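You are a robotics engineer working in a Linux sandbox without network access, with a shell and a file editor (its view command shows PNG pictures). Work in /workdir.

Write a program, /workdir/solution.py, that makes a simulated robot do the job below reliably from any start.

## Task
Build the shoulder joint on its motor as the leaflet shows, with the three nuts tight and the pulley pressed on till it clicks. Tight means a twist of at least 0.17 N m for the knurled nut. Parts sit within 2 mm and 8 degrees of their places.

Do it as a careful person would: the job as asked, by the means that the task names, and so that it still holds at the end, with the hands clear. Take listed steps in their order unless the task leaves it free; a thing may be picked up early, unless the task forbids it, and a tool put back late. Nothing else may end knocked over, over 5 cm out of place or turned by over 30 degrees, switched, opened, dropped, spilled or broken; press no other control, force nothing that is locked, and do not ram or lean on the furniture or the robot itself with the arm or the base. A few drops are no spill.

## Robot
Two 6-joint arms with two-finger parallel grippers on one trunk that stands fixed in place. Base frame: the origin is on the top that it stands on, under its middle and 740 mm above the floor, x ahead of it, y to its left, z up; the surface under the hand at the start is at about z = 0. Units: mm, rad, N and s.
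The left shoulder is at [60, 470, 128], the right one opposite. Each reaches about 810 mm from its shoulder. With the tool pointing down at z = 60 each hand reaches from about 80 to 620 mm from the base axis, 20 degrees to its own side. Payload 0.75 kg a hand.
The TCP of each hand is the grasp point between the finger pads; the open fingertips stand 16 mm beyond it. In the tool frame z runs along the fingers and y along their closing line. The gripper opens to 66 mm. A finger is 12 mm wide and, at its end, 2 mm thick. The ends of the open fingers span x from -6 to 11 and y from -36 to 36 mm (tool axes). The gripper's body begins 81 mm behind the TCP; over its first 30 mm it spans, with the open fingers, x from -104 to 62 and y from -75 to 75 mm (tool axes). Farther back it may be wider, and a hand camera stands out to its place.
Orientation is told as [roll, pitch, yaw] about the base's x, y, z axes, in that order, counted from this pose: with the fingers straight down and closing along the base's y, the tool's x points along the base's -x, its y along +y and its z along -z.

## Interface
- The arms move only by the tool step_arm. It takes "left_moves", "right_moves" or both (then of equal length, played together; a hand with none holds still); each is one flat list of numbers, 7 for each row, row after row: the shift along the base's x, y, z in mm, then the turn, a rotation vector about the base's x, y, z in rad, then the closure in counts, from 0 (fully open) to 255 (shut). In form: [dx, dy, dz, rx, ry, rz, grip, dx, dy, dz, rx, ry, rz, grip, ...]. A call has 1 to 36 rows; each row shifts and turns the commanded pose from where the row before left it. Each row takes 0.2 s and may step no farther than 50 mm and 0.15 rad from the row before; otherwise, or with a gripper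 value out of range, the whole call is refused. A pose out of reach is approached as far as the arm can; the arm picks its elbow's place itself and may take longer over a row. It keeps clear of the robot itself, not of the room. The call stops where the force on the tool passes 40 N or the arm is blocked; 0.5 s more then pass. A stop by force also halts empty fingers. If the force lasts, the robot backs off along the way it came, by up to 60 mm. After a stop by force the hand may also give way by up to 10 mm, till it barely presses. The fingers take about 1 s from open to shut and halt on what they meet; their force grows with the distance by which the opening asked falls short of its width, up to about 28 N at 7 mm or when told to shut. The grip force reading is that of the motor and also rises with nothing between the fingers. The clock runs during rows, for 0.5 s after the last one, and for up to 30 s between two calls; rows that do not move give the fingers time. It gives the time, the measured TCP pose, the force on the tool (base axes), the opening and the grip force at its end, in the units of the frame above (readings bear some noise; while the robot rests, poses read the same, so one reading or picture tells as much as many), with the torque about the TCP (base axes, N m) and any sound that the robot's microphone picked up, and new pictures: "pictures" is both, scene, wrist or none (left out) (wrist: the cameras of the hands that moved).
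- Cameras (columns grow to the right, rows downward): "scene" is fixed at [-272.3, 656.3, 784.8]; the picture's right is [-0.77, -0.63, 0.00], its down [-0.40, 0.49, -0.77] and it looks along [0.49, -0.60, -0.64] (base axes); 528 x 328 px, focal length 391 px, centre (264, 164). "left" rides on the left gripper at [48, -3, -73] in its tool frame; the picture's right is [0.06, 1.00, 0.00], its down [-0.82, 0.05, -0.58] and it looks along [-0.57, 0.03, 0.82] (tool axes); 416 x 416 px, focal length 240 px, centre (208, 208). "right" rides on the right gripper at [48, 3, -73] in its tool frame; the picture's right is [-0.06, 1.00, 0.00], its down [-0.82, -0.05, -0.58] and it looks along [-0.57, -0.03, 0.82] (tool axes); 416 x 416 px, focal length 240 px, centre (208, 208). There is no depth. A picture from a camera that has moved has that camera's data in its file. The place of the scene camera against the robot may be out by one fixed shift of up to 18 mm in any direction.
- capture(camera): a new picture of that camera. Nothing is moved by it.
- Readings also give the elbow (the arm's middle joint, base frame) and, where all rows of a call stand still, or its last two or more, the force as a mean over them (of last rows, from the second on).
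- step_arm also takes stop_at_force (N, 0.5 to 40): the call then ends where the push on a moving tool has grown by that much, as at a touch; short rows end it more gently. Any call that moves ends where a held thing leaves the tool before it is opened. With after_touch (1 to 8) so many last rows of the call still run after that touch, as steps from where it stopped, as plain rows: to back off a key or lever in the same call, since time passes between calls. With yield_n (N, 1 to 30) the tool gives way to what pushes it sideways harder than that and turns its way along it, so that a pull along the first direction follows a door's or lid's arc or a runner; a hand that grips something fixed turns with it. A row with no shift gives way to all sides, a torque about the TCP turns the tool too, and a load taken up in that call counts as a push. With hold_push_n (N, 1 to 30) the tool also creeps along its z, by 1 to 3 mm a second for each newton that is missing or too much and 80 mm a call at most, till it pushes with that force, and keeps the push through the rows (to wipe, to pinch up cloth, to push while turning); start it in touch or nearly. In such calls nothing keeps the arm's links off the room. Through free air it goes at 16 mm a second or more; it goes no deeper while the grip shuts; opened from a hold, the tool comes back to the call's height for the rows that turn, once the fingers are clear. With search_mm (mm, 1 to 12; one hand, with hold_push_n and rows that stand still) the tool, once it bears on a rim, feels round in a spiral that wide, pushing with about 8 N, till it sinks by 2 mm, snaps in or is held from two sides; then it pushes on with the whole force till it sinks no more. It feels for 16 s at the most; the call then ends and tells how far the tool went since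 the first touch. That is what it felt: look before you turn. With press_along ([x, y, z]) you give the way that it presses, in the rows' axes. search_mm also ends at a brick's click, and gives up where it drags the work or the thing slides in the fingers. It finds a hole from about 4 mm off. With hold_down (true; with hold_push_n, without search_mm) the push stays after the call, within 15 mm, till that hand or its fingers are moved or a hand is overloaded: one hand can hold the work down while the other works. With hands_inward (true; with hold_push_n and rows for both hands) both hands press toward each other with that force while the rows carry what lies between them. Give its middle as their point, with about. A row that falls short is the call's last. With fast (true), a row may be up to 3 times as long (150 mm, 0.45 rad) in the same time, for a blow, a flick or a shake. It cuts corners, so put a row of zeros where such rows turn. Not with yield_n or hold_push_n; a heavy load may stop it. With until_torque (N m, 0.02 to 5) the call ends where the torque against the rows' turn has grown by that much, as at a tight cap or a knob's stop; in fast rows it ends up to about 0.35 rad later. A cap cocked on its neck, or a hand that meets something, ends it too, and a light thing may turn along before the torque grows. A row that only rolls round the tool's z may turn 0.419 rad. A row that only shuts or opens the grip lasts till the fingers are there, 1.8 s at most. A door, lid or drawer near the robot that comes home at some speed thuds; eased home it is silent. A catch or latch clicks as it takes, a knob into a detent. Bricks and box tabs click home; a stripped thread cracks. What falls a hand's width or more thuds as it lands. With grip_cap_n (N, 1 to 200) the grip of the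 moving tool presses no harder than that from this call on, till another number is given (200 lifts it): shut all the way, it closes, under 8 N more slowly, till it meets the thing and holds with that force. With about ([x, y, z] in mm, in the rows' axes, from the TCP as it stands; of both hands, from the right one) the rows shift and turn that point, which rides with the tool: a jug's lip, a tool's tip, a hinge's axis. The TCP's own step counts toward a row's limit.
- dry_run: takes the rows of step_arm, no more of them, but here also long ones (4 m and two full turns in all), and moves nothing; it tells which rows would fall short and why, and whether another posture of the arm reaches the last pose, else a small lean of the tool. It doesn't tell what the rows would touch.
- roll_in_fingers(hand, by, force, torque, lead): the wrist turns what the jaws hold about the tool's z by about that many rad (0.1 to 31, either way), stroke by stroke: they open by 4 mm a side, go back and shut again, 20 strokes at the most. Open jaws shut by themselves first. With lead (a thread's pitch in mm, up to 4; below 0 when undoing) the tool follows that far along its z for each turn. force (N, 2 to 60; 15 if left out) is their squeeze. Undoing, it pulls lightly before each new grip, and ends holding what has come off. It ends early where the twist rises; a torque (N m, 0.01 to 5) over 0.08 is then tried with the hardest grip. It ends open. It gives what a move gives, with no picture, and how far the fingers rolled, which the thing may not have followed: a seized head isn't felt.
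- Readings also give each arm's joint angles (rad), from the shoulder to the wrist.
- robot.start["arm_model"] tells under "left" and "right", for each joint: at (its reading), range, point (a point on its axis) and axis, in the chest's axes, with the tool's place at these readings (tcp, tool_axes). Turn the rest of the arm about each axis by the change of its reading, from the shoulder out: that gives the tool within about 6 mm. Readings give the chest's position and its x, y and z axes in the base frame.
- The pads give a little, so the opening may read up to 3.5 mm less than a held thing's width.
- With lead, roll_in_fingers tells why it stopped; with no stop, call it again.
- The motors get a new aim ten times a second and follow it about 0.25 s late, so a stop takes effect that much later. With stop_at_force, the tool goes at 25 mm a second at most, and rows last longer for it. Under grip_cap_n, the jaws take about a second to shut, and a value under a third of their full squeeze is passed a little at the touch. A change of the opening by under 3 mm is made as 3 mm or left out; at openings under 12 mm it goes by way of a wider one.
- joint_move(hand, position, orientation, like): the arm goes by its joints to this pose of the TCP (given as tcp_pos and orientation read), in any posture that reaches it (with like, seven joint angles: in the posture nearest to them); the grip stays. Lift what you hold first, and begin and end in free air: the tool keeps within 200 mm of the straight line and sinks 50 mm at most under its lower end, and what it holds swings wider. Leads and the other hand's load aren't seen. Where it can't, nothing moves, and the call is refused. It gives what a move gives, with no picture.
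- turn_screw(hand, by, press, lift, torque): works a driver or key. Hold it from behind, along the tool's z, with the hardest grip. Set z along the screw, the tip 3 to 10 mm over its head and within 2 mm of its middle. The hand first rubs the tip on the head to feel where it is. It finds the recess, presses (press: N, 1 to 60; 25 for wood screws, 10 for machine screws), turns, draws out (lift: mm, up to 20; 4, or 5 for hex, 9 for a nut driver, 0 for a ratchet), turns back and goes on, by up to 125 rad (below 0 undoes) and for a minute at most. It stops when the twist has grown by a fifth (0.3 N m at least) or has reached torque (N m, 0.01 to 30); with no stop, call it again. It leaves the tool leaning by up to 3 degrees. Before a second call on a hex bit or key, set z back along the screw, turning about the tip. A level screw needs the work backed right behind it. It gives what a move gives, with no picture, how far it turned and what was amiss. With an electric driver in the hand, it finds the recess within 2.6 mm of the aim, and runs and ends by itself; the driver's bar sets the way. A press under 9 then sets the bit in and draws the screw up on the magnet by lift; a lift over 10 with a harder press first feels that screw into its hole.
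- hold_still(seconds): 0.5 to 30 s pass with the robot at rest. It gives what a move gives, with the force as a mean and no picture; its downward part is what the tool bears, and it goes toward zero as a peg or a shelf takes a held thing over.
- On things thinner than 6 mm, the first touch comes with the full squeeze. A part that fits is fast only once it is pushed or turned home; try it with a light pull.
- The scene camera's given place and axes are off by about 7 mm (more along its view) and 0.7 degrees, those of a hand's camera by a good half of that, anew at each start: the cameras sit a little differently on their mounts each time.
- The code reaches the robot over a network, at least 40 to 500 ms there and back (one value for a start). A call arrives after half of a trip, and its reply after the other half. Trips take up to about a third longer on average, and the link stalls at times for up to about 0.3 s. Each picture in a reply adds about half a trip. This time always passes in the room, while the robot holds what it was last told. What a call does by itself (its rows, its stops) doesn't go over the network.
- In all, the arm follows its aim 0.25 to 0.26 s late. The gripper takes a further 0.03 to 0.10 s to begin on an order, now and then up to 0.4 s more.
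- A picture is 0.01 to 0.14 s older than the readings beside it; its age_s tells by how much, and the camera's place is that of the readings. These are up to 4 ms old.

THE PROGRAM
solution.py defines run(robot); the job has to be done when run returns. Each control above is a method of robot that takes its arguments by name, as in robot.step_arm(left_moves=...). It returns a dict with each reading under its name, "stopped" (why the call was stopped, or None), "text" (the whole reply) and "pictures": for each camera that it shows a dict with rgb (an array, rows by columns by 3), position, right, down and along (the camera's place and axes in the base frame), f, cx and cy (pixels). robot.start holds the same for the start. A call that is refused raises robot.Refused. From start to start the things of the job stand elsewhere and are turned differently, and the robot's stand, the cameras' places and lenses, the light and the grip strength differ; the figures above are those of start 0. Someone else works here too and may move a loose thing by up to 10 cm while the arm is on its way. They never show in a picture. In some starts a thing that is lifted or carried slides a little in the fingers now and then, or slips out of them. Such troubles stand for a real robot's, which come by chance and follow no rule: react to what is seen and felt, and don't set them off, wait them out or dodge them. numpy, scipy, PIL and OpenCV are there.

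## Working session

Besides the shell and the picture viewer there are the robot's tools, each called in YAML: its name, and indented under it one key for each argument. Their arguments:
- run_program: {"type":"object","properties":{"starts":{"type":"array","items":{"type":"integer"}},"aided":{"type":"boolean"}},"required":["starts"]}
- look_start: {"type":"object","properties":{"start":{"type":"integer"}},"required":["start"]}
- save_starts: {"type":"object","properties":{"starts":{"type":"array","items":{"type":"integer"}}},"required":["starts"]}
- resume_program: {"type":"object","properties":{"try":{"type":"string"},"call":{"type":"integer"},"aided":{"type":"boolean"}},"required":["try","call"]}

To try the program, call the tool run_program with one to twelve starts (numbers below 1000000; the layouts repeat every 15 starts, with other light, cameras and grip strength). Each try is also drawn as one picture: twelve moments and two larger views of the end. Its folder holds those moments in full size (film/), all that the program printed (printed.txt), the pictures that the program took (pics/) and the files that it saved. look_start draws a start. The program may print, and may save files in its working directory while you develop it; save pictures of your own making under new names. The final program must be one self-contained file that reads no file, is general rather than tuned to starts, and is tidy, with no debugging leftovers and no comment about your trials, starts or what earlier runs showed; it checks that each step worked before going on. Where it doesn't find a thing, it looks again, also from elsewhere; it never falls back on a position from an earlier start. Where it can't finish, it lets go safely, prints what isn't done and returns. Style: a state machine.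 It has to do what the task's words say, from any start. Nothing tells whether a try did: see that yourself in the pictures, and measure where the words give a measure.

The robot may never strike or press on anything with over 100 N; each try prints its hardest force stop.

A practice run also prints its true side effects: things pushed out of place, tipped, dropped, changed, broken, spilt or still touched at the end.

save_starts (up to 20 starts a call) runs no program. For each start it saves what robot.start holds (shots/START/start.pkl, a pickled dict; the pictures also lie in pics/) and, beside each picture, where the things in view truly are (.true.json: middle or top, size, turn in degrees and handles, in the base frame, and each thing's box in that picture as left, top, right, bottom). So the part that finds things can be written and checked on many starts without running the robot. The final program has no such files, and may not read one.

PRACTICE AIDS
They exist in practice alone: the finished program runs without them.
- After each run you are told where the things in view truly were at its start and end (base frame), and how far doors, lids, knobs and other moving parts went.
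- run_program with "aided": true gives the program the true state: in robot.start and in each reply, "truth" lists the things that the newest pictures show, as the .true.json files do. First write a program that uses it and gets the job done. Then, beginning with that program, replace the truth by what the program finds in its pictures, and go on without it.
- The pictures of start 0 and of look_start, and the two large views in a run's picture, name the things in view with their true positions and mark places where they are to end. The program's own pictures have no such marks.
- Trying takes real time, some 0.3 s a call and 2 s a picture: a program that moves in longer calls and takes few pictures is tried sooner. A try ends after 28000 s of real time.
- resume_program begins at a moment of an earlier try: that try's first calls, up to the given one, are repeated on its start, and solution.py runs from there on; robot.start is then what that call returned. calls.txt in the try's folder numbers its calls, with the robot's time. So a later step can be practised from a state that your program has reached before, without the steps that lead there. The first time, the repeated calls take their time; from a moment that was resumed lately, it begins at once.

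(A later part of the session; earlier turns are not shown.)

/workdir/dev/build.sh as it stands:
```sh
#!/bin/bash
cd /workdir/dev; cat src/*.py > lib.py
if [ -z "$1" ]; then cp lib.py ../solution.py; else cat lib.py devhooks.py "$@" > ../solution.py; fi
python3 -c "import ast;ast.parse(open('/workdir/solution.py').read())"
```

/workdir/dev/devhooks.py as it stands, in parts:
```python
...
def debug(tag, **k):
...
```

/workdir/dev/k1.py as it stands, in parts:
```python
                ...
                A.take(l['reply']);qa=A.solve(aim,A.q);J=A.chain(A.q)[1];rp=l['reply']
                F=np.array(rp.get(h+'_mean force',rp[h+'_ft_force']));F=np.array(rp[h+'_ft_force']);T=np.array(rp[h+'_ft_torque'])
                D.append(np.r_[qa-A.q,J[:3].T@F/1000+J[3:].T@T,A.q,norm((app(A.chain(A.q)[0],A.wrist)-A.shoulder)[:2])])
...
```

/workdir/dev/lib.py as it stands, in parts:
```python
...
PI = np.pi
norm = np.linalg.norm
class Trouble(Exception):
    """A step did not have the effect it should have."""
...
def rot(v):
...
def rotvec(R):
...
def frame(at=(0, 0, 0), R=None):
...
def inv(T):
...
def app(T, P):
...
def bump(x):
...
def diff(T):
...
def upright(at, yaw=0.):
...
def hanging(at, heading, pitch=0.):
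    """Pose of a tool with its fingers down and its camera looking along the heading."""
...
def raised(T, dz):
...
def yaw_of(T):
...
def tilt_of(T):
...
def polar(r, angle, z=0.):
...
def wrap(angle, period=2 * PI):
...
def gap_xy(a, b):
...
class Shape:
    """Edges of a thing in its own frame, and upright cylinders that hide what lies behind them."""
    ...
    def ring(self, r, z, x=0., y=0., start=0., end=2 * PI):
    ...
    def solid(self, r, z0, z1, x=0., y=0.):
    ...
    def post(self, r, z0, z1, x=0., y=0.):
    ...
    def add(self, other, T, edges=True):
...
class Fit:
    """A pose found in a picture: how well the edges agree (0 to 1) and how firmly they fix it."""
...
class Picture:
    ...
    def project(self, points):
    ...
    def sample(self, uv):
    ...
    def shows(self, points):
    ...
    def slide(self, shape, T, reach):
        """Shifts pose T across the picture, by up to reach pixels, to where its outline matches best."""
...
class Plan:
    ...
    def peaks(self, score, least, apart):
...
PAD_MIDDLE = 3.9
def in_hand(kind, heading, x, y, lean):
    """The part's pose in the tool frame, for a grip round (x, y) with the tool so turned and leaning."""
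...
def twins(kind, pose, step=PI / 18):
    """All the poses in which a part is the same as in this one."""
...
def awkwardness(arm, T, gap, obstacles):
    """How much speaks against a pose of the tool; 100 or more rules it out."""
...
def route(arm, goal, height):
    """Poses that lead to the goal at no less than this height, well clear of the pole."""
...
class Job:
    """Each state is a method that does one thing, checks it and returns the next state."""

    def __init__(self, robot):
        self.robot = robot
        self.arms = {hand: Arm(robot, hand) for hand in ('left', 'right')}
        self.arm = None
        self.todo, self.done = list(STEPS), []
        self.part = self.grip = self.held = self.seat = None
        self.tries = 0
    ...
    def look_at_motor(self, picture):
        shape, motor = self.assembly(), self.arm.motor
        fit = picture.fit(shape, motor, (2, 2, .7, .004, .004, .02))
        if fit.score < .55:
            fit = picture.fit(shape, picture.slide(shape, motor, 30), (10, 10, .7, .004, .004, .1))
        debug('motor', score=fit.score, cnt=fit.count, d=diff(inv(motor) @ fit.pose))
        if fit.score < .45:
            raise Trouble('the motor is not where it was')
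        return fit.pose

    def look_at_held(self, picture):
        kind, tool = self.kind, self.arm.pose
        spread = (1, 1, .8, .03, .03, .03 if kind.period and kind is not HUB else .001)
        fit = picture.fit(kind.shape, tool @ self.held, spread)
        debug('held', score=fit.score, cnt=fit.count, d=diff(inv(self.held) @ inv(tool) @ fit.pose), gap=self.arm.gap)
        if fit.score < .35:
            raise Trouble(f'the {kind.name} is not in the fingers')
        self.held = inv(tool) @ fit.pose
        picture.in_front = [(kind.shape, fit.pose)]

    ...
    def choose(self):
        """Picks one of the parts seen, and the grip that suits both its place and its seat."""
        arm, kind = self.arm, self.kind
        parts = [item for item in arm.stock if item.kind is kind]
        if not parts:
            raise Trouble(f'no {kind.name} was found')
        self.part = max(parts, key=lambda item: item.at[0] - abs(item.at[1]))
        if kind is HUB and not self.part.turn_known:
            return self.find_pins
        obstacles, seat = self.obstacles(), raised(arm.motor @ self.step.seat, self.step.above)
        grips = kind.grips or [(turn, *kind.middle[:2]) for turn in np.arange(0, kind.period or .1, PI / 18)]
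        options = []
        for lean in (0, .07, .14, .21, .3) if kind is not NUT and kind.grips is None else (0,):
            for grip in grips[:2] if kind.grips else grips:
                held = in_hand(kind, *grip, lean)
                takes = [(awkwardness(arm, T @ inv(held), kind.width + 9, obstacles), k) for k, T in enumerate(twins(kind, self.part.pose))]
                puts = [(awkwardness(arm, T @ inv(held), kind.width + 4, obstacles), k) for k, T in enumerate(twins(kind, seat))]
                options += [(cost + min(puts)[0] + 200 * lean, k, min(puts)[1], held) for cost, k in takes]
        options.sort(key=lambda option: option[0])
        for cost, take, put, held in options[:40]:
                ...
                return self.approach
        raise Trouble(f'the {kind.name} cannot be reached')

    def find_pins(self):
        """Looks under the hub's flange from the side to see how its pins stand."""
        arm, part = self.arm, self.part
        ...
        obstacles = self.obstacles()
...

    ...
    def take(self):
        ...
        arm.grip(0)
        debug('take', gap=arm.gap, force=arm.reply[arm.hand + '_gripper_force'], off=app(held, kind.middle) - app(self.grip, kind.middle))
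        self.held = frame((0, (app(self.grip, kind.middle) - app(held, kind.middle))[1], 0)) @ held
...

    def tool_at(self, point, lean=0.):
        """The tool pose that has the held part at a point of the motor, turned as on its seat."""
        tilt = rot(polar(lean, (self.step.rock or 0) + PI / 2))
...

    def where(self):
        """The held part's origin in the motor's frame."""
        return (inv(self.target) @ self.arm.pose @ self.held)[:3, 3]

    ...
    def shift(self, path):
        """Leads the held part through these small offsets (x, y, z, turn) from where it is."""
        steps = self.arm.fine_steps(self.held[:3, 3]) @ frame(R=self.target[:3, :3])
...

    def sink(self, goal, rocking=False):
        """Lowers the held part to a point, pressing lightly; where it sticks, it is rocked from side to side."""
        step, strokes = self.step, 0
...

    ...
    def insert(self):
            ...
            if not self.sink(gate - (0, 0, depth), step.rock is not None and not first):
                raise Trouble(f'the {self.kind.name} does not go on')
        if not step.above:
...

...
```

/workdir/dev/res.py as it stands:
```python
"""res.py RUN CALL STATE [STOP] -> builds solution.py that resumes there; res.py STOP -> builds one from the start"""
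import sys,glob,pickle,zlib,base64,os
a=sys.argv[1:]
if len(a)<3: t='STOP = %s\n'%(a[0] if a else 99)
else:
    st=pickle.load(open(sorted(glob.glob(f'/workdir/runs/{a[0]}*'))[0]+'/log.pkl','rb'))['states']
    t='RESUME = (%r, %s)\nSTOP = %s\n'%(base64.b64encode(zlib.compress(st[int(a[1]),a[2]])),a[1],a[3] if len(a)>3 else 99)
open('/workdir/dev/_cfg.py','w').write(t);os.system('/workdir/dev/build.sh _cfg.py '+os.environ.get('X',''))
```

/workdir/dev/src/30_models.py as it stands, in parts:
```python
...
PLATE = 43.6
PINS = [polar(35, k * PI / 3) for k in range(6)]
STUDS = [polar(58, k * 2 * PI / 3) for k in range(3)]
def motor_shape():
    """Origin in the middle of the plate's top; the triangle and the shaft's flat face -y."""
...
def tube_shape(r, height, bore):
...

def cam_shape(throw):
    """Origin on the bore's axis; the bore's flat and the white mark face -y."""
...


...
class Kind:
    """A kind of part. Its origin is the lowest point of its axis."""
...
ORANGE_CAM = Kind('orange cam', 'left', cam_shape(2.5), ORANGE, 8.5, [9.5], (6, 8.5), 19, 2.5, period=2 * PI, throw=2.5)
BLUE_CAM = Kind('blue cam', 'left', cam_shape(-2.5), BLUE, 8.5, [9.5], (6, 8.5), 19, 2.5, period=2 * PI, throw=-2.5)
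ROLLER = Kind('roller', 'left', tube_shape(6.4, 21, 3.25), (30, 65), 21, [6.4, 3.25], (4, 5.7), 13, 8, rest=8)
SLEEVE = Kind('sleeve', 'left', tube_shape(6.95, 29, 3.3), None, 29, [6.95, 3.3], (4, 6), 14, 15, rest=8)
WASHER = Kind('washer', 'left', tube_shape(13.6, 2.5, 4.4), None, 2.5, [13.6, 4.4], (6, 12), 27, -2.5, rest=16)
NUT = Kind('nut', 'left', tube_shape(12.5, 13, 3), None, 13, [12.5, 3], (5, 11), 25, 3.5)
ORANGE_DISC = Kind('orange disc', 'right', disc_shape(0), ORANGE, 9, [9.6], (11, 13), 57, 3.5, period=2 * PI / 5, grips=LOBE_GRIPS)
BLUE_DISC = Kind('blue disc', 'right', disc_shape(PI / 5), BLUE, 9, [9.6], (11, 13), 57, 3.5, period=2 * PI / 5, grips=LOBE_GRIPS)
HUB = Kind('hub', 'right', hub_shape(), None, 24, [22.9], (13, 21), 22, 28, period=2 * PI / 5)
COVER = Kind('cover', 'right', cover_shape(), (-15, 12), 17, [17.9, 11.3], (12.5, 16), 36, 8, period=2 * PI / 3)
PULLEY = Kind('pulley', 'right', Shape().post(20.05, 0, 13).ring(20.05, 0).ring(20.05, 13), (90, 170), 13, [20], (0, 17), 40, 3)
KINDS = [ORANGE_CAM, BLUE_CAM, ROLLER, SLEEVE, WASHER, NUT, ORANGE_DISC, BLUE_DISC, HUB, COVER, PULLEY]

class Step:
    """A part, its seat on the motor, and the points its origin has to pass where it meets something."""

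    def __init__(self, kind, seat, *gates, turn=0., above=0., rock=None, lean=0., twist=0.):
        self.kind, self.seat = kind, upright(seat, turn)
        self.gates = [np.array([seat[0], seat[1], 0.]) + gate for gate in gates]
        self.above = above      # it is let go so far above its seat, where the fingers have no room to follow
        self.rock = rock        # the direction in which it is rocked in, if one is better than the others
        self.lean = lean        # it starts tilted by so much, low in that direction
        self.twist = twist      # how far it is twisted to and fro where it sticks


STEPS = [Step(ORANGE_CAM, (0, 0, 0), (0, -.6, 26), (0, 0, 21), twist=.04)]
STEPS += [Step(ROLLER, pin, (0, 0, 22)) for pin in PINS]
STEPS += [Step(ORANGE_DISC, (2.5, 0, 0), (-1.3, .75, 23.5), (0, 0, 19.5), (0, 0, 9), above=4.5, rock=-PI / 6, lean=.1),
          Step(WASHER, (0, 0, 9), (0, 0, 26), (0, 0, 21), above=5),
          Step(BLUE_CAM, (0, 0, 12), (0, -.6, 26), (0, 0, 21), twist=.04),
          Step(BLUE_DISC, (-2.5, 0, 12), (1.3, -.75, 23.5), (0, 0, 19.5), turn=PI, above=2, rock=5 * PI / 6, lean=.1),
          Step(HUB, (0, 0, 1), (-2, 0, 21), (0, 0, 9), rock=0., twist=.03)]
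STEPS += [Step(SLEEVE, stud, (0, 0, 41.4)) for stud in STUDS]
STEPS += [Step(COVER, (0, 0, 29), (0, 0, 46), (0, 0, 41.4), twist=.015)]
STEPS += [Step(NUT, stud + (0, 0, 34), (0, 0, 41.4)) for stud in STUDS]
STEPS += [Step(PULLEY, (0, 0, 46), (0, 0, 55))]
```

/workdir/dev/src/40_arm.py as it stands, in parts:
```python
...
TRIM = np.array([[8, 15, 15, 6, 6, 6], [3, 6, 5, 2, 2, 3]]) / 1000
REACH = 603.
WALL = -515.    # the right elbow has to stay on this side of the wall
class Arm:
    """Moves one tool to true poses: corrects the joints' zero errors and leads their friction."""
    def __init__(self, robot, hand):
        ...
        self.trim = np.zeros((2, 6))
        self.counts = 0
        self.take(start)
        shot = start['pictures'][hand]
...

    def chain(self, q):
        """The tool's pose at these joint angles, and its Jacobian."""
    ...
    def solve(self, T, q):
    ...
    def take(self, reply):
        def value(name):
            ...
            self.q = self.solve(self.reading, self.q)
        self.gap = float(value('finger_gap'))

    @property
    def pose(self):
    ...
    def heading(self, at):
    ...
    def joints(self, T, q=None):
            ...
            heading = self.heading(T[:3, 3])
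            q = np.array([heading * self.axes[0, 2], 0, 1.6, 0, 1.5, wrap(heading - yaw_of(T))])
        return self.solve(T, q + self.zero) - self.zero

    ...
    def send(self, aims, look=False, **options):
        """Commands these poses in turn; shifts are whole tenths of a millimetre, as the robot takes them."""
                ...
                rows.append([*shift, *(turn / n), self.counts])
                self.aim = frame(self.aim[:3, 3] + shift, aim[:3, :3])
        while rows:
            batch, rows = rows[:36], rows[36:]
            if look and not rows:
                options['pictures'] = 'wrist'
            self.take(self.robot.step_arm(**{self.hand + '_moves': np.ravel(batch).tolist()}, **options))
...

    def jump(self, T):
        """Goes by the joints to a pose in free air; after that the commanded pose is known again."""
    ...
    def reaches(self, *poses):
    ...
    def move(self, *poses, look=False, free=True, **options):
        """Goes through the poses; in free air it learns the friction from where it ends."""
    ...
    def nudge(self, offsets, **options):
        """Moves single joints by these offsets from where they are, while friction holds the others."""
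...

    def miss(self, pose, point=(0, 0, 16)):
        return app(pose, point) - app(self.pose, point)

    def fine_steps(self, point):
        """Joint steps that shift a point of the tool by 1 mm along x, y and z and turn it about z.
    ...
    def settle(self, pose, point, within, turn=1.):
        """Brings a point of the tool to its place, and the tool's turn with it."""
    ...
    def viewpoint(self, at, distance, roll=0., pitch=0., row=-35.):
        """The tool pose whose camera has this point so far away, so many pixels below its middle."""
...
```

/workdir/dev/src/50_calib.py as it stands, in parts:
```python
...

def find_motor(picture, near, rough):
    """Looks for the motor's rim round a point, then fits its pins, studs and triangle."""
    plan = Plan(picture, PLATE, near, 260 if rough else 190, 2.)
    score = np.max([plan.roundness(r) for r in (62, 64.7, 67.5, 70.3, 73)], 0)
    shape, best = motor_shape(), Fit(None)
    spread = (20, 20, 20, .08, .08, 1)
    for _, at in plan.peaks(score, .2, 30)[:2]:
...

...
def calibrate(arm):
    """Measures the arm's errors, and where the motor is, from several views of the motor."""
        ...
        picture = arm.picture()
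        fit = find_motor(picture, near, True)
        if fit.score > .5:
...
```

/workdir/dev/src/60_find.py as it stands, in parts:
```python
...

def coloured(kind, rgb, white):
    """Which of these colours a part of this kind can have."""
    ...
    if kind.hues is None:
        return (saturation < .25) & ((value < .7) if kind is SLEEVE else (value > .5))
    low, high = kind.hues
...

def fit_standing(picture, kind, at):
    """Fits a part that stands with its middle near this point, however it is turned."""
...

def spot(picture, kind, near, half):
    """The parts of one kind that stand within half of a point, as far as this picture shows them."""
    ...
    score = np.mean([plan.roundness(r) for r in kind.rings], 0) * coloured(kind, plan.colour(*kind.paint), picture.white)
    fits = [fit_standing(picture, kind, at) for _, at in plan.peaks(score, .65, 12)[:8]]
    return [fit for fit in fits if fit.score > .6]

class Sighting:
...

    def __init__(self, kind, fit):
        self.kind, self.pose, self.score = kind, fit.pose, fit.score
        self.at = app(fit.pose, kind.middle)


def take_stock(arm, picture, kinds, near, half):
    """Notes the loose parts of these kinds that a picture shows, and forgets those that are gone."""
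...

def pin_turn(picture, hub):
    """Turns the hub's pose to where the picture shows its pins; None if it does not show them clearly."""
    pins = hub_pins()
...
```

View /workdir/tmp/m.png

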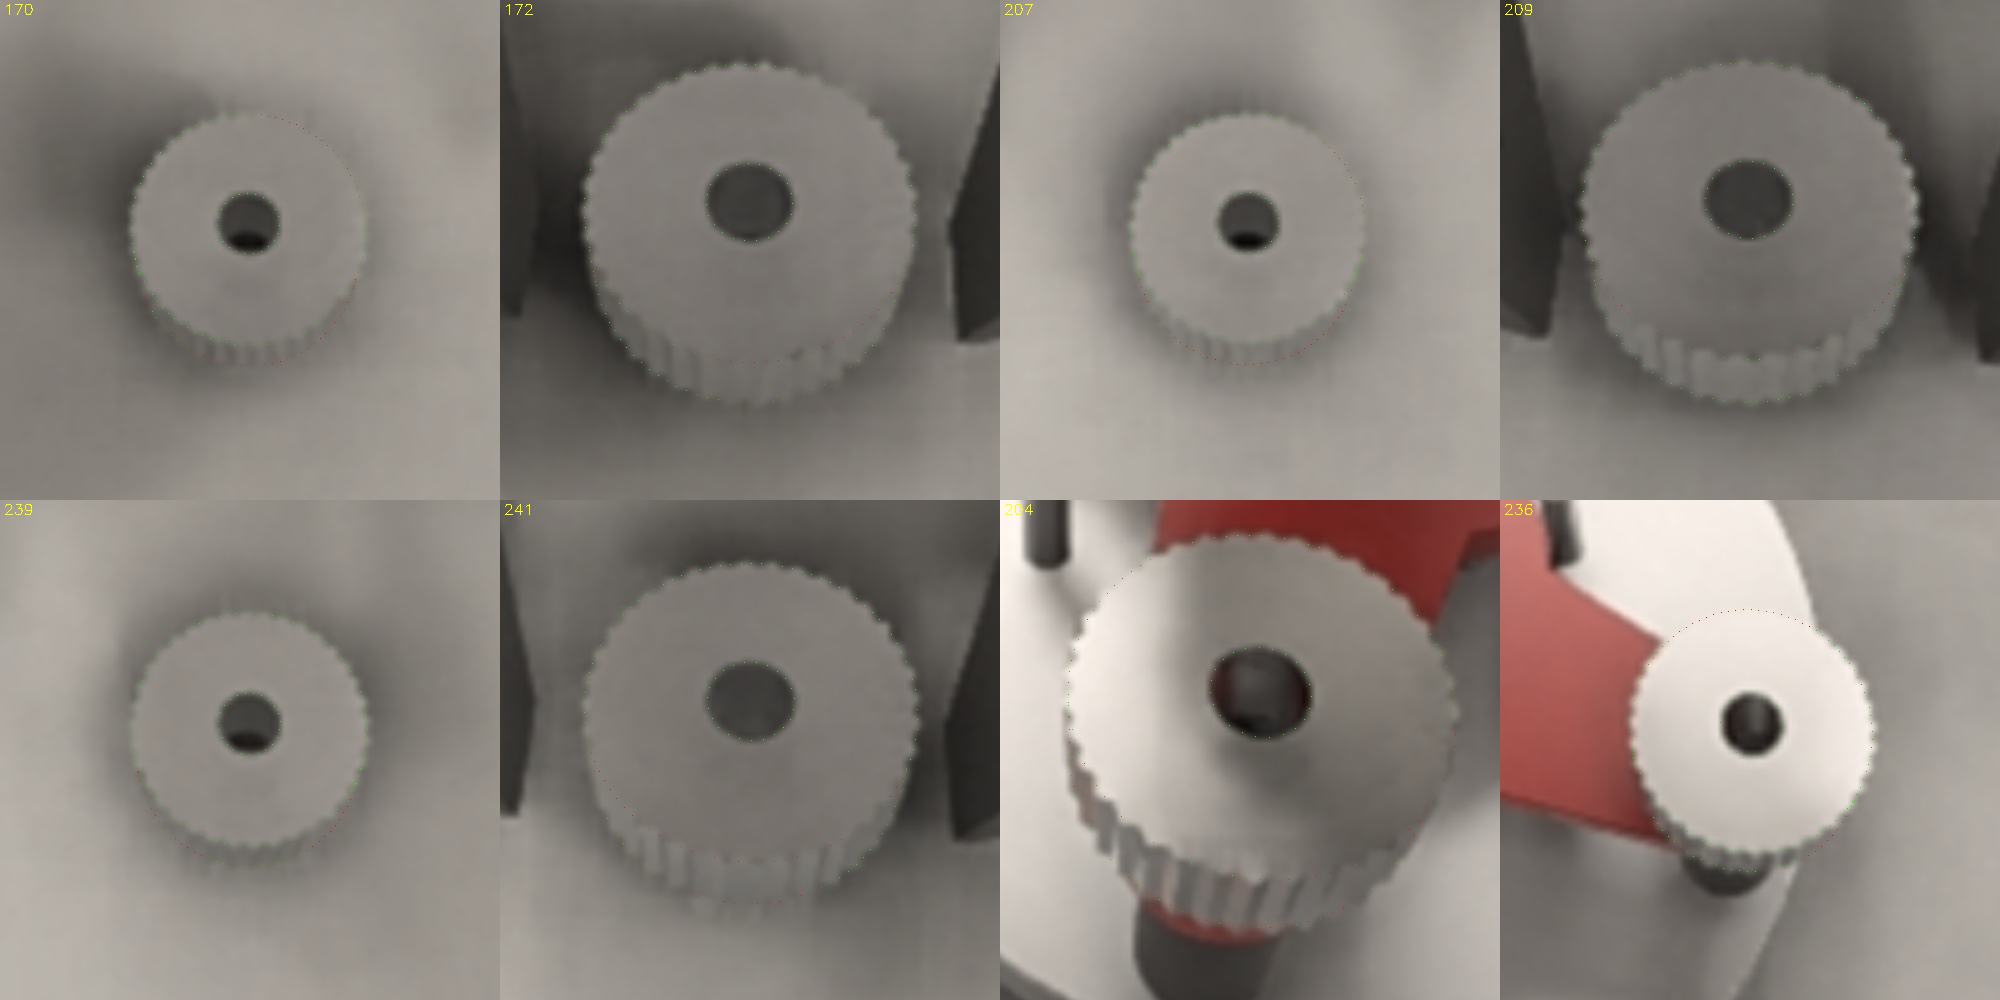

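```bash
cd /workdir/dev; cp -r src src_019; python3 - <<'E'
def sub(f,a,b):
    s=open(f).read();assert s.count(a)==1,(f,a,s.count(a));open(f,'w').write(s.replace(a,b))
f='src/30_models.py'
sub(f,"NUT = Kind('nut', 'left', tube_shape(12.5, 13, 3), None, 13, [12.5, 3], (5, 11), 25, 3.5)",
      "NUT = Kind('nut', 'left', nut_shape(), None, 14, [12.2, 3.2], (5, 11), 25, 4)")
sub(f,"def cam_shape(throw):","def nut_shape():\n    return Shape().post(12.2, 5.4, 14).ring(12.2, 5.4).ring(12.2, 14).ring(3.2, 14).solid(6, 0, 5.4)\n\n\ndef cam_shape(throw):")
s=open(f).read();s=s[:s.index('class Step:')]+'''class Step:
    """A part, its seat on the motor, and how it gets there.

    Its origin first meets something at the height entry, so far aside from the seat's axis.
    It then has to sink to each of the depths in turn, and is let go at the last."""

    def __init__(self, kind, seat, entry, depths, aside=(0, 0), turn=0., rock=None, lean=0., twist=0.):
        self.kind, self.seat = kind, upright(seat, turn)
        self.entry = np.array([seat[0] + aside[0], seat[1] + aside[1], entry], float)
        self.goals = [np.array([*(seat if k else self.entry)[:2], z], float) for k, z in enumerate(depths)]
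        self.rock = rock        # the direction in which it is rocked in, if one is better than the others
        self.lean = lean        # it starts tilted by so much, low in that direction
        self.twist = twist      # how far it is twisted to and fro where it sticks


STEPS = [Step(ORANGE_CAM, (0, 0, 0), 26, (23.3, 18.3, 1), (0, -.6), twist=.04)]
STEPS += [Step(ROLLER, pin, 22, (19.3, 4)) for pin in PINS]
STEPS += [Step(ORANGE_DISC, (2.5, 0, 0), 23.5, (22.3, 16.8, 6.3, 5.5), (-1.3, .75), rock=-PI / 6, lean=.1),
          Step(WASHER, (0, 0, 9), 26, (23.3, 18.3, 15)),
          Step(BLUE_CAM, (0, 0, 12), 26, (23.3, 18.3, 13), (0, -.6), twist=.04),
          Step(BLUE_DISC, (-2.5, 0, 12), 23.5, (22.3, 16.8, 15), (1.3, -.75), turn=PI, rock=5 * PI / 6, lean=.1),
          Step(HUB, (0, 0, 3), 21, (18.3, 6.3, 4), (-2, 0), rock=0., twist=.03)]
STEPS += [Step(SLEEVE, stud, 41.4, (38.7, 26, 6)) for stud in STUDS]
STEPS += [Step(COVER, (0, 0, 29), 48, (44.5, 38.7, 30), twist=.015)]
STEPS += [Step(NUT, stud + (0, 0, 34), 41.4, (39.6,)) for stud in STUDS]
STEPS += [Step(PULLEY, (0, 0, 48), 57, (55.5,))]
'''
open(f,'w').write(s)

f='src/40_arm.py'
sub(f,"REACH = 603.","STIFFNESS = np.array([220, 220, 220, 15, 15, 10])     # N m for each rad that a joint lags behind its aim\nREACH = 603.")
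sub(f,"wrap(heading - yaw_of(T))])","wrap(yaw_of(T) - heading) * self.axes[0, 2] * -1])")
sub(f,"wrap(yaw_of(T) - heading) * self.axes[0, 2] * -1])","wrap(heading - yaw_of(T)) * self.axes[0, 2]])")
sub(f,"""        self.gap = float(value('finger_gap'))
""","""        self.gap = float(value('finger_gap'))
        self.clicks += 'click' in reply.get('text', '')
""")
sub(f,"        self.counts = 0\n        self.take(start)","        self.counts = self.clicks = 0\n        self.take(start)")
sub(f,"""                self.aim = frame(self.aim[:3, 3] + shift, aim[:3, :3])
        while rows:""","""                self.aim = frame(self.aim[:3, 3] + shift, aim[:3, :3])
        self.play(rows, look, **options)

    def play(self, rows, look=False, **options):
        while rows:""")
sub(f,"""    def miss(self, pose""",'''    def roll(self, angle, step=.4, **options):
        """Turns the last joint alone, clockwise from above; returns the twist that it is left with."""
        n = int(abs(angle) / step) + 1
        turn = self.aim[:3, 2] * angle / n
        self.aim = self.aim @ upright((0, 0, 0), angle)
        self.play([[0, 0, 0, *turn, self.counts]] * n + [[0] * 6 + [self.counts]], **options)
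        return abs(self.solve(self.aim, self.q)[5] - self.q[5]) * STIFFNESS[5]

    def push(self, force, point, **options):
        """Presses a point of the tool straight down with about this force."""
        now, jacobian = self.chain(self.q + self.zero)
        lever = jacobian[2] + np.cross(jacobian[3:].T, now[:3, :3] @ point)[:, 2]
        offset = -force * lever / 1000 / STIFFNESS * (abs(lever) > 2)
        self.nudge([offset * share for share in (.25, .5, .7, .85, 1, 1)], **options)

    def miss(self, pose''')

f='src/60_find.py'
s=open(f).read()
s=s.replace('''def fit_standing(''','''def painted_right(picture, kind, pose):
    """Whether the picture shows, on top of a part at this pose, a colour that its kind can have."""
    points = app(pose, [kind.middle + polar(np.mean(kind.paint), k * PI / 12, kind.level) for k in range(24)])
    points = points[picture.shows(points)]
    return len(points) > 0 and coloured(kind, picture.sample(picture.project(points)[None]), picture.white, True).mean() > .25


def fit_standing(''')
s=s.replace('def coloured(kind, rgb, white):','def coloured(kind, rgb, white, shaded=False):')
s=s.replace("(saturation < .25) & ((value < .7) if kind is SLEEVE else (value > .5))","(saturation < .25) & (shaded | ((value < .7) if kind is SLEEVE else (value > .5)))")
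s=s.replace('def spot(picture, kind, near, half):','def spot(picture, kind, near, half, least):')
s=s.replace("plan.peaks(score, .65, 12)","plan.peaks(score, least + .05, 12)").replace("fit.score > .6]","fit.score > least]")
s=s.replace('''    def __init__(self, kind, fit):
        self.kind, self.pose, self.score = kind, fit.pose, fit.score
''','''    def __init__(self, kind, fit, height):
        self.kind, self.pose, self.score, self.height = kind, fit.pose, fit.score, height
''')
s=s[:s.index('def take_stock')]+'''def take_stock(arm, picture, kinds, near, half, least=.6):
    """Adds the loose parts of these kinds that a picture shows to the arm's stock."""
    seen = [Sighting(kind, fit, kind.rest) for kind in kinds for fit in spot(picture, kind, near, half, least)]
    seen, arm.stock = sorted(seen + arm.stock, key=lambda item: -item.score), []
    for item in seen:
        if gap_xy(item.pose, arm.motor) > 72 and all(norm((item.at - other.at)[:2]) > 12 for other in arm.stock):
            arm.stock.append(item)


'''+s[s.index('def pin_turn'):]
s=s.replace('"""Turns the hub\'s pose to where the picture shows its pins; None if it does not show them clearly."""','"""The hub\'s turn at which the picture shows its pins, and by how much that beats any other."""')
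open(f,'w').write(s)

f='src/50_calib.py'
sub(f,"def find_motor(picture, near, rough):","def find_motor(picture, shape, near):")
sub(f,"260 if rough else 190","260")
sub(f,"    shape, best = motor_shape(), Fit(None)\n    spread = (20, 20, 20, .08, .08, 1)","    best, spread = Fit(None), (20, 20, 20, .08, .08, 1)")
sub(f,"find_motor(picture, near, True)","find_motor(picture, motor_shape(), near)")
E
cat > src/80_job.py <<'E'


# ---------------------------------------------------------------- the job, as a state machine

SURVEYS = (((270, 90), (60, 170), (110, 290), (290, 250), (260, 380)),
           ((180, 110), (20, 110), (20, 260), (160, 230), (180, 330), (340, 350), (370, 200), (350, 40)))
HOVER = 45.
CRUISE = 135.
SNUG, TIGHT = .13, .28      # N m at the wrist, its own friction included
SETBACKS = 6                # so many are borne for each part


class Job:
    """Each state is a method that does one thing, checks it and returns the next state."""

    def __init__(self, robot):
        self.robot = robot
        self.arms = {hand: Arm(robot, hand) for hand in ('left', 'right')}
        self.arm = None
        self.todo, self.done = list(STEPS), []
        self.part = self.grip = self.seat = self.held = self.target = None
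        self.setbacks, self.searches, self.letdowns = 0, 0, []
        self.on_motor = self.fastened = False

    def advance(self, state):
        try:
            return state()
        except (Trouble, self.robot.Refused) as trouble:
            print(f'{state.__name__}: {trouble}')
            debug('TROUBLE', why=trouble)
            self.setbacks += 1
            if state == self.give_up:
                return self.report
            return self.recover if self.setbacks <= SETBACKS and self.todo else self.give_up

    # ---- what is known

    @property
    def step(self):
        return self.todo[0]

    @property
    def kind(self):
        return self.step.kind

    def assembly(self):
        shape = motor_shape()
        for step in self.done:
            shape.add(step.kind.shape, step.seat)
        return shape

    def obstacles(self):
        shape = Shape().solid(68, 0, PLATE, *self.arm.motor[:2, 3]).add(self.assembly(), self.arm.motor, edges=False)
        for item in self.arm.stock:
            if item is not self.part:
                shape.add(item.kind.shape, item.pose, edges=False)
        return shape

    def tool_at(self, point, lean=0.):
        """The tool pose that has the held part at a point of the motor, turned as on its seat."""
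        tilt = rot(polar(lean, (self.step.rock or 0) + PI / 2))
        return self.target @ frame(point, tilt @ self.seat[:3, :3]) @ inv(self.held)

    def where(self):
        """The held part's origin in the motor's frame."""
        return (inv(self.target) @ self.arm.pose @ self.held)[:3, 3]

    def holding(self):
        return self.held is not None and -6 < self.arm.gap - self.kind.width < 2.5

    # ---- looking

    def look_at_motor(self, picture):
        """Where the motor is in this picture; None if it is not near its place."""
        shape, motor = self.assembly(), self.arm.motor
        fit = picture.fit(shape, motor, (2, 2, .7, .004, .004, .02))
        if fit.score < .55:
            again = picture.fit(shape, picture.slide(shape, motor, 30), (10, 10, .7, .004, .004, .1))
            fit = again if again.score > fit.score + .05 else fit
        debug('motor', score=fit.score, cnt=fit.count, d=diff(inv(motor) @ fit.pose))
        return fit.pose if fit.score > .4 else None

    def look_at_held(self, picture):
        """Finds how the part sits in the fingers, in which it may have slid or swung."""
        kind, tool = self.kind, self.arm.pose
        if not self.holding():
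            raise Trouble(f'the {kind.name} is not in the fingers')
        turn = .03 if kind.period and kind is not HUB else .001
        fit = picture.fit(kind.shape, tool @ self.held, (1, 1, .8, .03, .03, turn))
        if fit.score < .55:
            pads = frame((PAD_MIDDLE, 0, 13))
            for swing in (0, -.12, .12, -.25, .25):
                T = picture.slide(kind.shape, tool @ pads @ bump([0, 0, 0, 0, swing, 0]) @ inv(pads) @ self.held, 16)
                other = picture.fit(kind.shape, T, (3, 3, 3, .06, .06, 3 * turn))
                fit = other if other.score > fit.score + .06 else fit
        debug('held', score=fit.score, cnt=fit.count, d=diff(inv(self.held) @ inv(tool) @ fit.pose), gap=self.arm.gap)
        if fit.score > .3:
            self.held = inv(tool) @ fit.pose
        picture.in_front = [(kind.shape, tool @ self.held)]

    def look_at_both(self):
        picture = self.arm.picture()
        self.look_at_held(picture)
        self.target = self.look_at_motor(picture)
        if self.target is None:
            raise Trouble('the motor is not where it was')

    def look_at_part(self, picture):
        """Finds where the chosen part now stands, if it is still there."""
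        kind, part = self.kind, self.part
        spread = (4, 4, .8, .003, .003, .05 if kind.period and kind is not HUB else .001)
        prior = upright((*part.pose[:2, 3], part.height), yaw_of(part.pose))
        fit = picture.fit(kind.shape, picture.slide(kind.shape, part.pose, 12), spread, prior)
        debug('refit', score=fit.score, cnt=fit.count, d=diff(inv(part.pose) @ fit.pose), z=fit.pose[2, 3], paint=painted_right(picture, kind, fit.pose))
        if fit.score < .38 or not painted_right(picture, kind, fit.pose):
            self.letdowns.append(part.at)
            self.arm.stock = []
            raise Trouble(f'the {kind.name} is not where it was seen')
        part.pose = upright(fit.pose[:3, 3], yaw_of(fit.pose))

    def look_at_seat(self, picture):
        """Finds the part on its seat or on the way there: its fit, and how far it is above the seat."""
        step, kind = self.step, self.kind
        picture.in_front = [(kind.shape, self.arm.motor @ step.seat)]
        motor = self.look_at_motor(picture)
        if motor is None:
            return Fit(None), 0.
        seat = motor @ step.seat
        picture.in_front = [(self.assembly(), motor)]
        fit = picture.fit(kind.shape, seat, (.4, .4, 1.5, .01, .01, .02))
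        for rise in np.arange(2.5, step.entry[2] - step.seat[2, 3] + 2, 2.5):
            other = picture.fit(kind.shape, raised(seat, rise), (.6, .6, 1.5, .04, .04, .03))
            fit = other if other.score > fit.score + .05 else fit
        debug('check', score=fit.score, cnt=fit.count, d=diff(inv(seat) @ fit.pose), paint=painted_right(picture, kind, fit.pose))
        return fit, (inv(seat) @ fit.pose)[2, 3]

    # ---- moving

    def travel(self, goal, look=True):
        hang = 0 if self.held is None else max(0, self.kind.bite)
        self.arm.move(*route(self.arm, goal, CRUISE + hang), look=look)

    def rest_pose(self, arm):
        side = np.sign(arm.shoulder[1])
        return hanging((250, side * 300, 220), -side * .73)

    def shift(self, path):
        """Leads the held part through these small offsets (x, y, z, turn) from where it is."""
        steps = self.arm.fine_steps(self.held[:3, 3]) @ frame(R=self.target[:3, :3])
        self.arm.nudge([steps @ offset for offset in path])

    def sink(self, goal, rocking):
        """Lowers the held part to a point, pressing lightly; where it sticks, it is rocked from side to side."""
        step, strokes = self.step, 0
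        for _ in range(30):
            miss = goal - self.where()
            if miss[2] > -.7 or strokes == (8 if step.rock is None else 14) or not self.holding():
                break
            turn = rotvec(self.tool_at(goal)[:3, :3] @ self.arm.pose[:3, :3].T)[2] * bool(self.kind.period)
            if rocking:
                way = strokes * .8 * PI if step.rock is None else step.rock + strokes * PI
                side = miss + polar(2.5, way)
                turn += step.twist * (0, 1, 1, 0, -1, -1)[strokes % 6]
                self.shift([(side[0] * k, side[1] * k, -min(2, 3.5 * k), turn * k) for k in (.2, .4, .6, .8, 1, 1)])
            else:
                self.shift([(miss[0], miss[1], max(miss[2] - .5, -5) * k, turn) for k in (.3, .7, 1)])
            sunk = (goal - self.where() - miss)[2]
            debug('rock' if rocking else 'sink', off=self.where() - goal, z=self.where()[2], Fz=self.arm.reply[self.arm.hand + '_ft_force'][2])
            strokes += rocking
            rocking = sunk < 1.2 or (rocking and step.rock is not None)
        return self.where()[2] < goal[2] + .7

    def let_go(self):
        arm = self.arm
        arm.nudge([np.zeros(6)])
        arm.grip(max(arm.gap, self.kind.width + 5), grip_cap_n=200)
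        self.held = None
        arm.move(raised(arm.pose, 15), raised(arm.pose, HOVER), free=False)
        arm.counts = 0

    # ---- states: finding and fetching a part

    def start(self):
        for arm in self.arms.values():
            arm.jump(self.rest_pose(arm))
        return self.next_part

    def next_part(self):
        if not self.todo:
            return self.finish
        if self.arm not in (None, self.arms[self.kind.hand]):
            self.travel(self.rest_pose(self.arm), look=False)
        self.arm, self.part = self.arms[self.kind.hand], None
        if self.arm.motor is None:
            calibrate(self.arm)
        return self.choose if any(item.kind is self.kind for item in self.arm.stock) else self.survey

    def survey(self):
        """Looks over the arm's side of the table; after a vain search, from nearer and more places."""
        arm, again = self.arm, min(self.searches, 1)
        arm.stock = []
        for x, y in SURVEYS[again]:
            at = np.array([x, y * np.sign(arm.shoulder[1]), 0.])
            self.travel(arm.viewpoint(at, 310 - 40 * again, .5 * (self.searches > 1), .12, -110))
            picture = arm.picture()
            take_stock(arm, picture, KINDS, at, 210)
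            if again:
                take_stock(arm, picture, [self.kind], at, 210, .45)
        debug('stock', items=[(s.kind.name, *map(int, s.at[:2]), round(s.score, 2)) for s in arm.stock])
        if not any(item.kind is self.kind for item in arm.stock):
            self.searches += 1
            raise Trouble(f'no {self.kind.name} was found')
        return self.choose

    def choose(self):
        def promise(item):
            return item.score - .3 * sum(norm((item.at - at)[:2]) < 10 for at in self.letdowns)
        self.part = max((item for item in self.arm.stock if item.kind is self.kind), key=promise)
        return self.find_pins if self.kind is HUB else self.plan_grip

    def find_pins(self):
        """Looks under the hub's flange from the side to see how its pins stand."""
        arm, part = self.arm, self.part
        obstacles, votes = self.obstacles(), []
        views = [hanging(part.at + polar(-62, turn, 62), turn) for turn in np.arange(24) * PI / 12]
        views = [T for T in views if awkwardness(arm, T, 66, obstacles) < 100]
        for view in sorted(views, key=lambda T: awkwardness(arm, T, 66, obstacles))[:9:2]:
            if arm.reaches(*route(arm, view, CRUISE)):
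                self.travel(view)
                picture = arm.picture()
                fit = fit_standing(picture, HUB, app(picture.slide(HUB.shape, part.pose, 12), HUB.middle))
                if fit.score < .38:
                    break
                votes.append(pin_turn(picture, fit.pose))
                debug('pins', score=fit.score, turn=np.degrees(votes[-1][0]), margin=votes[-1][1])
                agreed = sum(margin * np.exp(5j * turn) for turn, margin in votes)
                if abs(agreed) > .12:
                    part.pose = upright(fit.pose[:3, 3], np.angle(agreed) / 5)
                    return self.plan_grip
        self.letdowns.append(part.at)
        arm.stock = []
        raise Trouble("the hub's pins cannot be seen")

    def plan_grip(self):
        """Picks the grip that suits both the part's place and its seat."""
        arm, kind, step = self.arm, self.kind, self.step
        obstacles, seat = self.obstacles(), raised(arm.motor @ step.seat, step.goals[-1][2] - step.seat[2, 3] - 1)
        options = []
        for lean in (0, .07, .14, .21, .3, -.07, -.14) if kind is not NUT and kind.grips is None else (0,):
            for grip in kind.grips or [(turn, *kind.middle[:2]) for turn in np.arange(0, kind.period or .1, PI / 18)]:
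                held = in_hand(kind, *grip, lean)
                takes = [awkwardness(arm, T @ inv(held), kind.width + 9, obstacles) for T in twins(kind, self.part.pose)]
                puts = [awkwardness(arm, T @ inv(held), kind.width + 4, obstacles) for T in twins(kind, seat)]
                options += [(cost + min(puts) + 200 * abs(lean), k, np.argmin(puts), held) for k, cost in enumerate(takes)]
            if min(option[0] for option in options) < 14:
                break
        for cost, take, put, held in sorted(options, key=lambda option: option[0])[:40]:
            pose = twins(kind, self.part.pose)[take]
            tool = pose @ inv(held)
            if cost < 250 and arm.reaches(*route(arm, raised(tool, HOVER), CRUISE), tool):
                self.grip, self.seat, self.part.pose = held, twins(kind, step.seat)[put], pose
                debug('choose', kind=kind.name, cost=cost, at=self.part.at, roll=wrap(yaw_of(tool) - arm.heading(tool[:3, 3])), lean=tilt_of(held))
                return self.approach
        self.letdowns.append(self.part.at)
        raise Trouble(f'the {kind.name} cannot be reached')

    def approach(self):
        self.arm.counts = 0
        self.travel(raised(self.part.pose @ inv(self.grip), HOVER))
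        self.look_at_part(self.arm.picture())
        return self.take

    def take(self):
        arm, kind, part = self.arm, self.kind, self.part
        arm.grip(kind.width + 9)
        arm.move(part.pose @ inv(self.grip), look=True)
        self.look_at_part(arm.picture())
        arm.settle(part.pose @ inv(self.grip), np.array([PAD_MIDDLE, 0, 12]), .7, .02)
        held = inv(arm.pose) @ part.pose
        arm.grip(0, grip_cap_n=200)
        debug('take', gap=arm.gap, force=arm.reply[arm.hand + '_gripper_force'], off=app(held, kind.middle) - app(self.grip, kind.middle))
        self.held = frame((0, (app(self.grip, kind.middle) - app(held, kind.middle))[1], 0)) @ held
        arm.stock = [item for item in arm.stock if item is not part]
        arm.move(raised(arm.pose, 12), raised(arm.pose, HOVER), look=True, free=False)
        self.look_at_held(arm.picture())
        return self.carry

    # ---- states: putting it on the motor

    def carry(self):
        top = max(solid[4] for solid in self.assembly().solids)
        self.target, self.on_motor = self.arm.motor, True
        self.travel(self.tool_at((*self.step.entry[:2], top + 8), self.step.lean))
        self.look_at_both()
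        return self.align

    def align(self):
        arm, step = self.arm, self.step
        arm.move(self.tool_at(step.entry + (0, 0, 3.5), step.lean), look=True)
        self.look_at_both()
        arm.settle(self.tool_at(step.entry + (0, 0, 2.5), step.lean), self.held[:3, 3], .55, .01 if self.kind.period else 1.)
        debug('hover', off=self.where() - step.entry)
        return self.insert

    def insert(self):
        arm, step = self.arm, self.step
        for k, goal in enumerate(step.goals):
            for _ in range(5 if k else 0):
                before = self.where()[2]
                if before < goal[2] + 6.7:
                    break
                arm.move(self.tool_at((*goal[:2], max(before - 8, goal[2] + 3.7)), step.lean / 2), free=False)
                debug('down', off=self.where() - goal, z=self.where()[2], Fz=arm.reply[arm.hand + '_ft_force'][2])
                if before - self.where()[2] < 1.5:
                    break
            if not self.sink(goal, step.rock is not None and k > 0):
                if k and goal is step.goals[-1] and self.where()[2] < goal[2] + 4:
                    break
                raise Trouble(f'the {self.kind.name} does not go on')
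        if step.goals[-1][2] < step.seat[2, 3] + 1.5:
            self.shift([(0, 0, -2, 0), (0, 0, -5, 0)])
            debug('seated', off=self.where() - step.seat[:3, 3], Fz=arm.reply[arm.hand + '_ft_force'][2])
        return {NUT: self.tighten, PULLEY: self.press}.get(self.kind, self.release)

    def tighten(self):
        raise NotImplementedError

    def press(self):
        raise NotImplementedError

    def release(self):
        self.let_go()
        return self.check

    def check(self):
        fit, rise = self.look_at_seat(self.arm.picture())
        return self.tick_off if fit.score > .45 and rise < 1.8 else self.inspect

    def inspect(self):
        """Looks at the seat from other sides; a part that hangs above it is taken again."""
        arm, kind = self.arm, self.kind
        for roll in (0, .9, -.9):
            self.travel(arm.viewpoint(app(arm.motor @ self.step.seat, (0, 0, kind.level)), 155, roll, 0, -45))
            fit, rise = self.look_at_seat(arm.picture())
            if fit.score > .45:
                if rise < 1.8 and (self.fastened or kind not in (NUT, PULLEY)):
                    return self.tick_off
                self.part = Sighting(kind, fit, fit.pose[2, 3])
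                raise Trouble(f'the {kind.name} is not home')
        self.on_motor, self.part, arm.stock = False, None, []
        raise Trouble(f'the {kind.name} is not on the motor')

    def tick_off(self):
        self.done.append(self.todo.pop(0))
        self.setbacks, self.searches, self.letdowns = 0, 0, []
        self.on_motor = self.fastened = False
        return self.next_part

    # ---- states: setbacks and the end

    def recover(self):
        raise NotImplementedError

    def give_up(self):
        raise NotImplementedError

    def finish(self):
        self.travel(self.rest_pose(self.arm), look=False)
        return self.report

    def report(self):
        print('Not done: ' + ', '.join(step.kind.name for step in self.todo) if self.todo else 'The joint is built.')
E
sed -i 's/LOBE_GRIPS = .*/LOBE_GRIPS = [(side * PI \/ 2, -2.2, 0) for side in (-1, 1)]/' src/30_models.py
cat > x4.py <<'E'
def _rep(self, tag, **k):
    arm = self.arm; h = arm.hand
    debug(tag, **k, off=self.where() - self.step.seat[:3, 3], F=arm.reply[h + '_ft_force'], Tz=arm.reply[h + '_ft_torque'][2], gap=arm.gap, gf=arm.reply[h + '_gripper_force'], q6=arm.q[5], t=arm.reply['t'],
          motor=[(t['centre'], t['yaw']) for t in arm.reply.get('truth', []) if 'motor' in t['name']])
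def tighten(self):
    arm = self.arm; n = sum(s.kind is NUT for s in self.done); cap = (8, 14, 200)[n]
    roll = lambda: wrap(yaw_of(arm.pose) - arm.heading(arm.pose[:3, 3]))
    stud = app(self.target @ self.step.seat, (0, 0, 0))
    arm.push(3, self.held[:3, 3]); _rep(self, 'start')
    for k in range(12):
        tw = arm.roll(roll() + 2.4, look=True); _rep(self, 'stroke', twist=tw); arm.picture()
        arm.grip(34, grip_cap_n=200); arm.roll(roll() - 2.4); _rep(self, 'back')
        z = 34 + 4 + 16
        arm.settle(hanging(stud + (0, 0, 20), yaw_of(arm.pose)), np.array([0, 0, 10.]), .8)
        arm.send([arm.aim], look=True); p = arm.picture(); pf = self.look_at_seat(p)
        if tw > .12 and k > 1: break
        arm.grip(0, grip_cap_n=cap); _rep(self, 'gripped')
    arm.grip(0, grip_cap_n=200); _rep(self, 'gripped')
    for k in range(30 if n == 2 else 14):
        tw = arm.roll(.015 if k < 14 else .05); _rep(self, 'slow', twist=tw)
        if tw > .4 and n < 2: break
    arm.send([arm.aim], look=True); _rep(self, 'end'); self.fastened = True
    return self.release
def press(self):
    arm = self.arm
    arm.send([arm.aim], look=True); arm.picture(); _rep(self, 'before')
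    for force in (3, 6, 10, 14, 18, 22, 26, 30, 34):
        arm.push(force, self.held[:3, 3], look=True); arm.picture(); _rep(self, 'push', force=force, tilt=np.degrees(tilt_of(arm.pose)), mean=arm.reply.get('right_mean force'))
        if arm.clicks: break
    self.fastened = True
    return self.release
_sink = Job.sink
Job.tighten, Job.press = tighten, press
Job.sink = lambda self, goal, rocking: _sink(self, goal, rocking) or self.kind is PULLEY
def _restore(robot, blob, n, _r=restore):
    job, state = _r(robot, blob, n)
    for a in job.arms.values():
        a.clicks = 0
        for s in a.stock: s.height = s.kind.rest
    return job, state
restore = _restore
E
X=x4.py python3 res.py 019_start7 168 choose; grep -n "^16[6-9]" ../runs/019_start7/calls.txt | cut -c1-150
```

```text
166:166 346.3 s step_arm
167:167 347.5 s step_arm
168:168 351.9 s step_arm
169:169 352.1 s dry_run
```

resume_program:
  try: "019_start7"
  call: 168
  aided: true

```text
start 7: the program crashed; ended at 522 s after 110 calls; force stops 0; side effects: joint nut1 is still touched; picture: runs/020_start7/film.png
truly, at the start (base frame, mm): shoulder motor middle [188.0, 17.0, 43.0], turned -83.0 degrees; brass roller middle [28.0, 312.0, 19.0], turned -96.0 degrees; brass roller middle [23.0, 263.0, 19.0], turned -96.0 degrees; brass roller middle [18.0, 213.0, 19.0], turned -96.0 degrees; brass roller middle [12.0, 163.0, 19.0], turned -96.0 degrees; brass roller middle [78.0, 307.0, 19.0], turned -96.0 degrees; brass roller middle [73.0, 257.0, 19.0], turned -96.0 degrees; spacer sleeve middle [67.0, 208.0, 23.0], turned -96.0 degrees; spacer sleeve middle [62.0, 158.0, 23.0], turned -96.0 degrees; spacer sleeve middle [128.0, 302.0, 23.0], turned -96.0 degrees;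 nylon washer middle [112.0, 153.0, 17.0], turned -96.0 degrees; orange cam middle [321.0, 118.0, 5.0], turned -89.0 degrees; orange lobed disc middle [126.0, -114.0, 5.0], turned -99.0 degrees; blue cam middle [364.0, 61.0, 5.0], turned -70.0 degrees; blue lobed disc middle [112.0, -273.0, 5.0], turned -102.0 degrees; three-armed cover middle [325.0, -167.0, 9.0], turned -70.0 degrees
truly, at the end (base frame, mm): shoulder motor middle [188.0, 16.0, 43.0], turned -83.0 degrees; brass roller middle [28.0, 313.0, 19.0], turned -96.0 degrees; brass roller middle [23.0, 264.0, 19.0], turned -96.0 degrees; brass roller middle [18.0, 214.0, 19.0], turned -96.0 degrees; brass roller middle [13.0, 164.0, 19.0], turned -96.0 degrees; brass roller middle [77.0, 308.0, 19.0], turned -96.0 degrees; brass roller middle [72.0, 259.0, 19.0], turned -96.0 degrees; spacer sleeve middle [234.0, 52.0, 59.0], turned -68.0 degrees; spacer sleeve middle [134.0, 39.0, 59.0], turned -90.0 degrees; nylon washer middle [112.0, 154.0, 17.0], turned -96.0 degrees; orange cam middle [321.0, 118.0, 5.0], turned -89.0 degrees; orange lobed disc middle [126.0, -114.0, 5.0], turned -99.0 degrees; blue cam middle [364.0, 61.0, 5.0], turned -70.0 degrees; blue lobed disc middle [112.0, -273.0, 5.0], turned -102.0 degrees; output hub middle [188.0, 17.0, 74.0], turned -154.0 degrees; three-armed cover middle [190.0, 2.0, 82.0], turned -83.0 degrees
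insert: the nut does not go on
EXC NotImplementedError()
done 6 real 244
Traceback (most recent call last):
  File "solution.py", line 1394, in run
    print('done', len(job.done), 'real', int(_time.time() - t0)); dump()
                                                                  ~~~~^^
  File "solution.py", line 1347, in dump
    _pickle.dump(dict(log=LOG, notes=NOTES, states=STATES), open('log.pkl', 'wb')); open('trace.txt', 'w').write('\n'.join(LINES) + '\n')
    ~~~~~~~~~~~~^^^^^^^^^^^^^^^^^^^^^^^^^^^^^^^^^^^^^^^^^^^^^^^^^^^^^^^^^^^^^^^^^^
_pickle.PicklingError: Can't pickle <class '<run_path>.Trouble'>: import of module '<run_path>' failed
```

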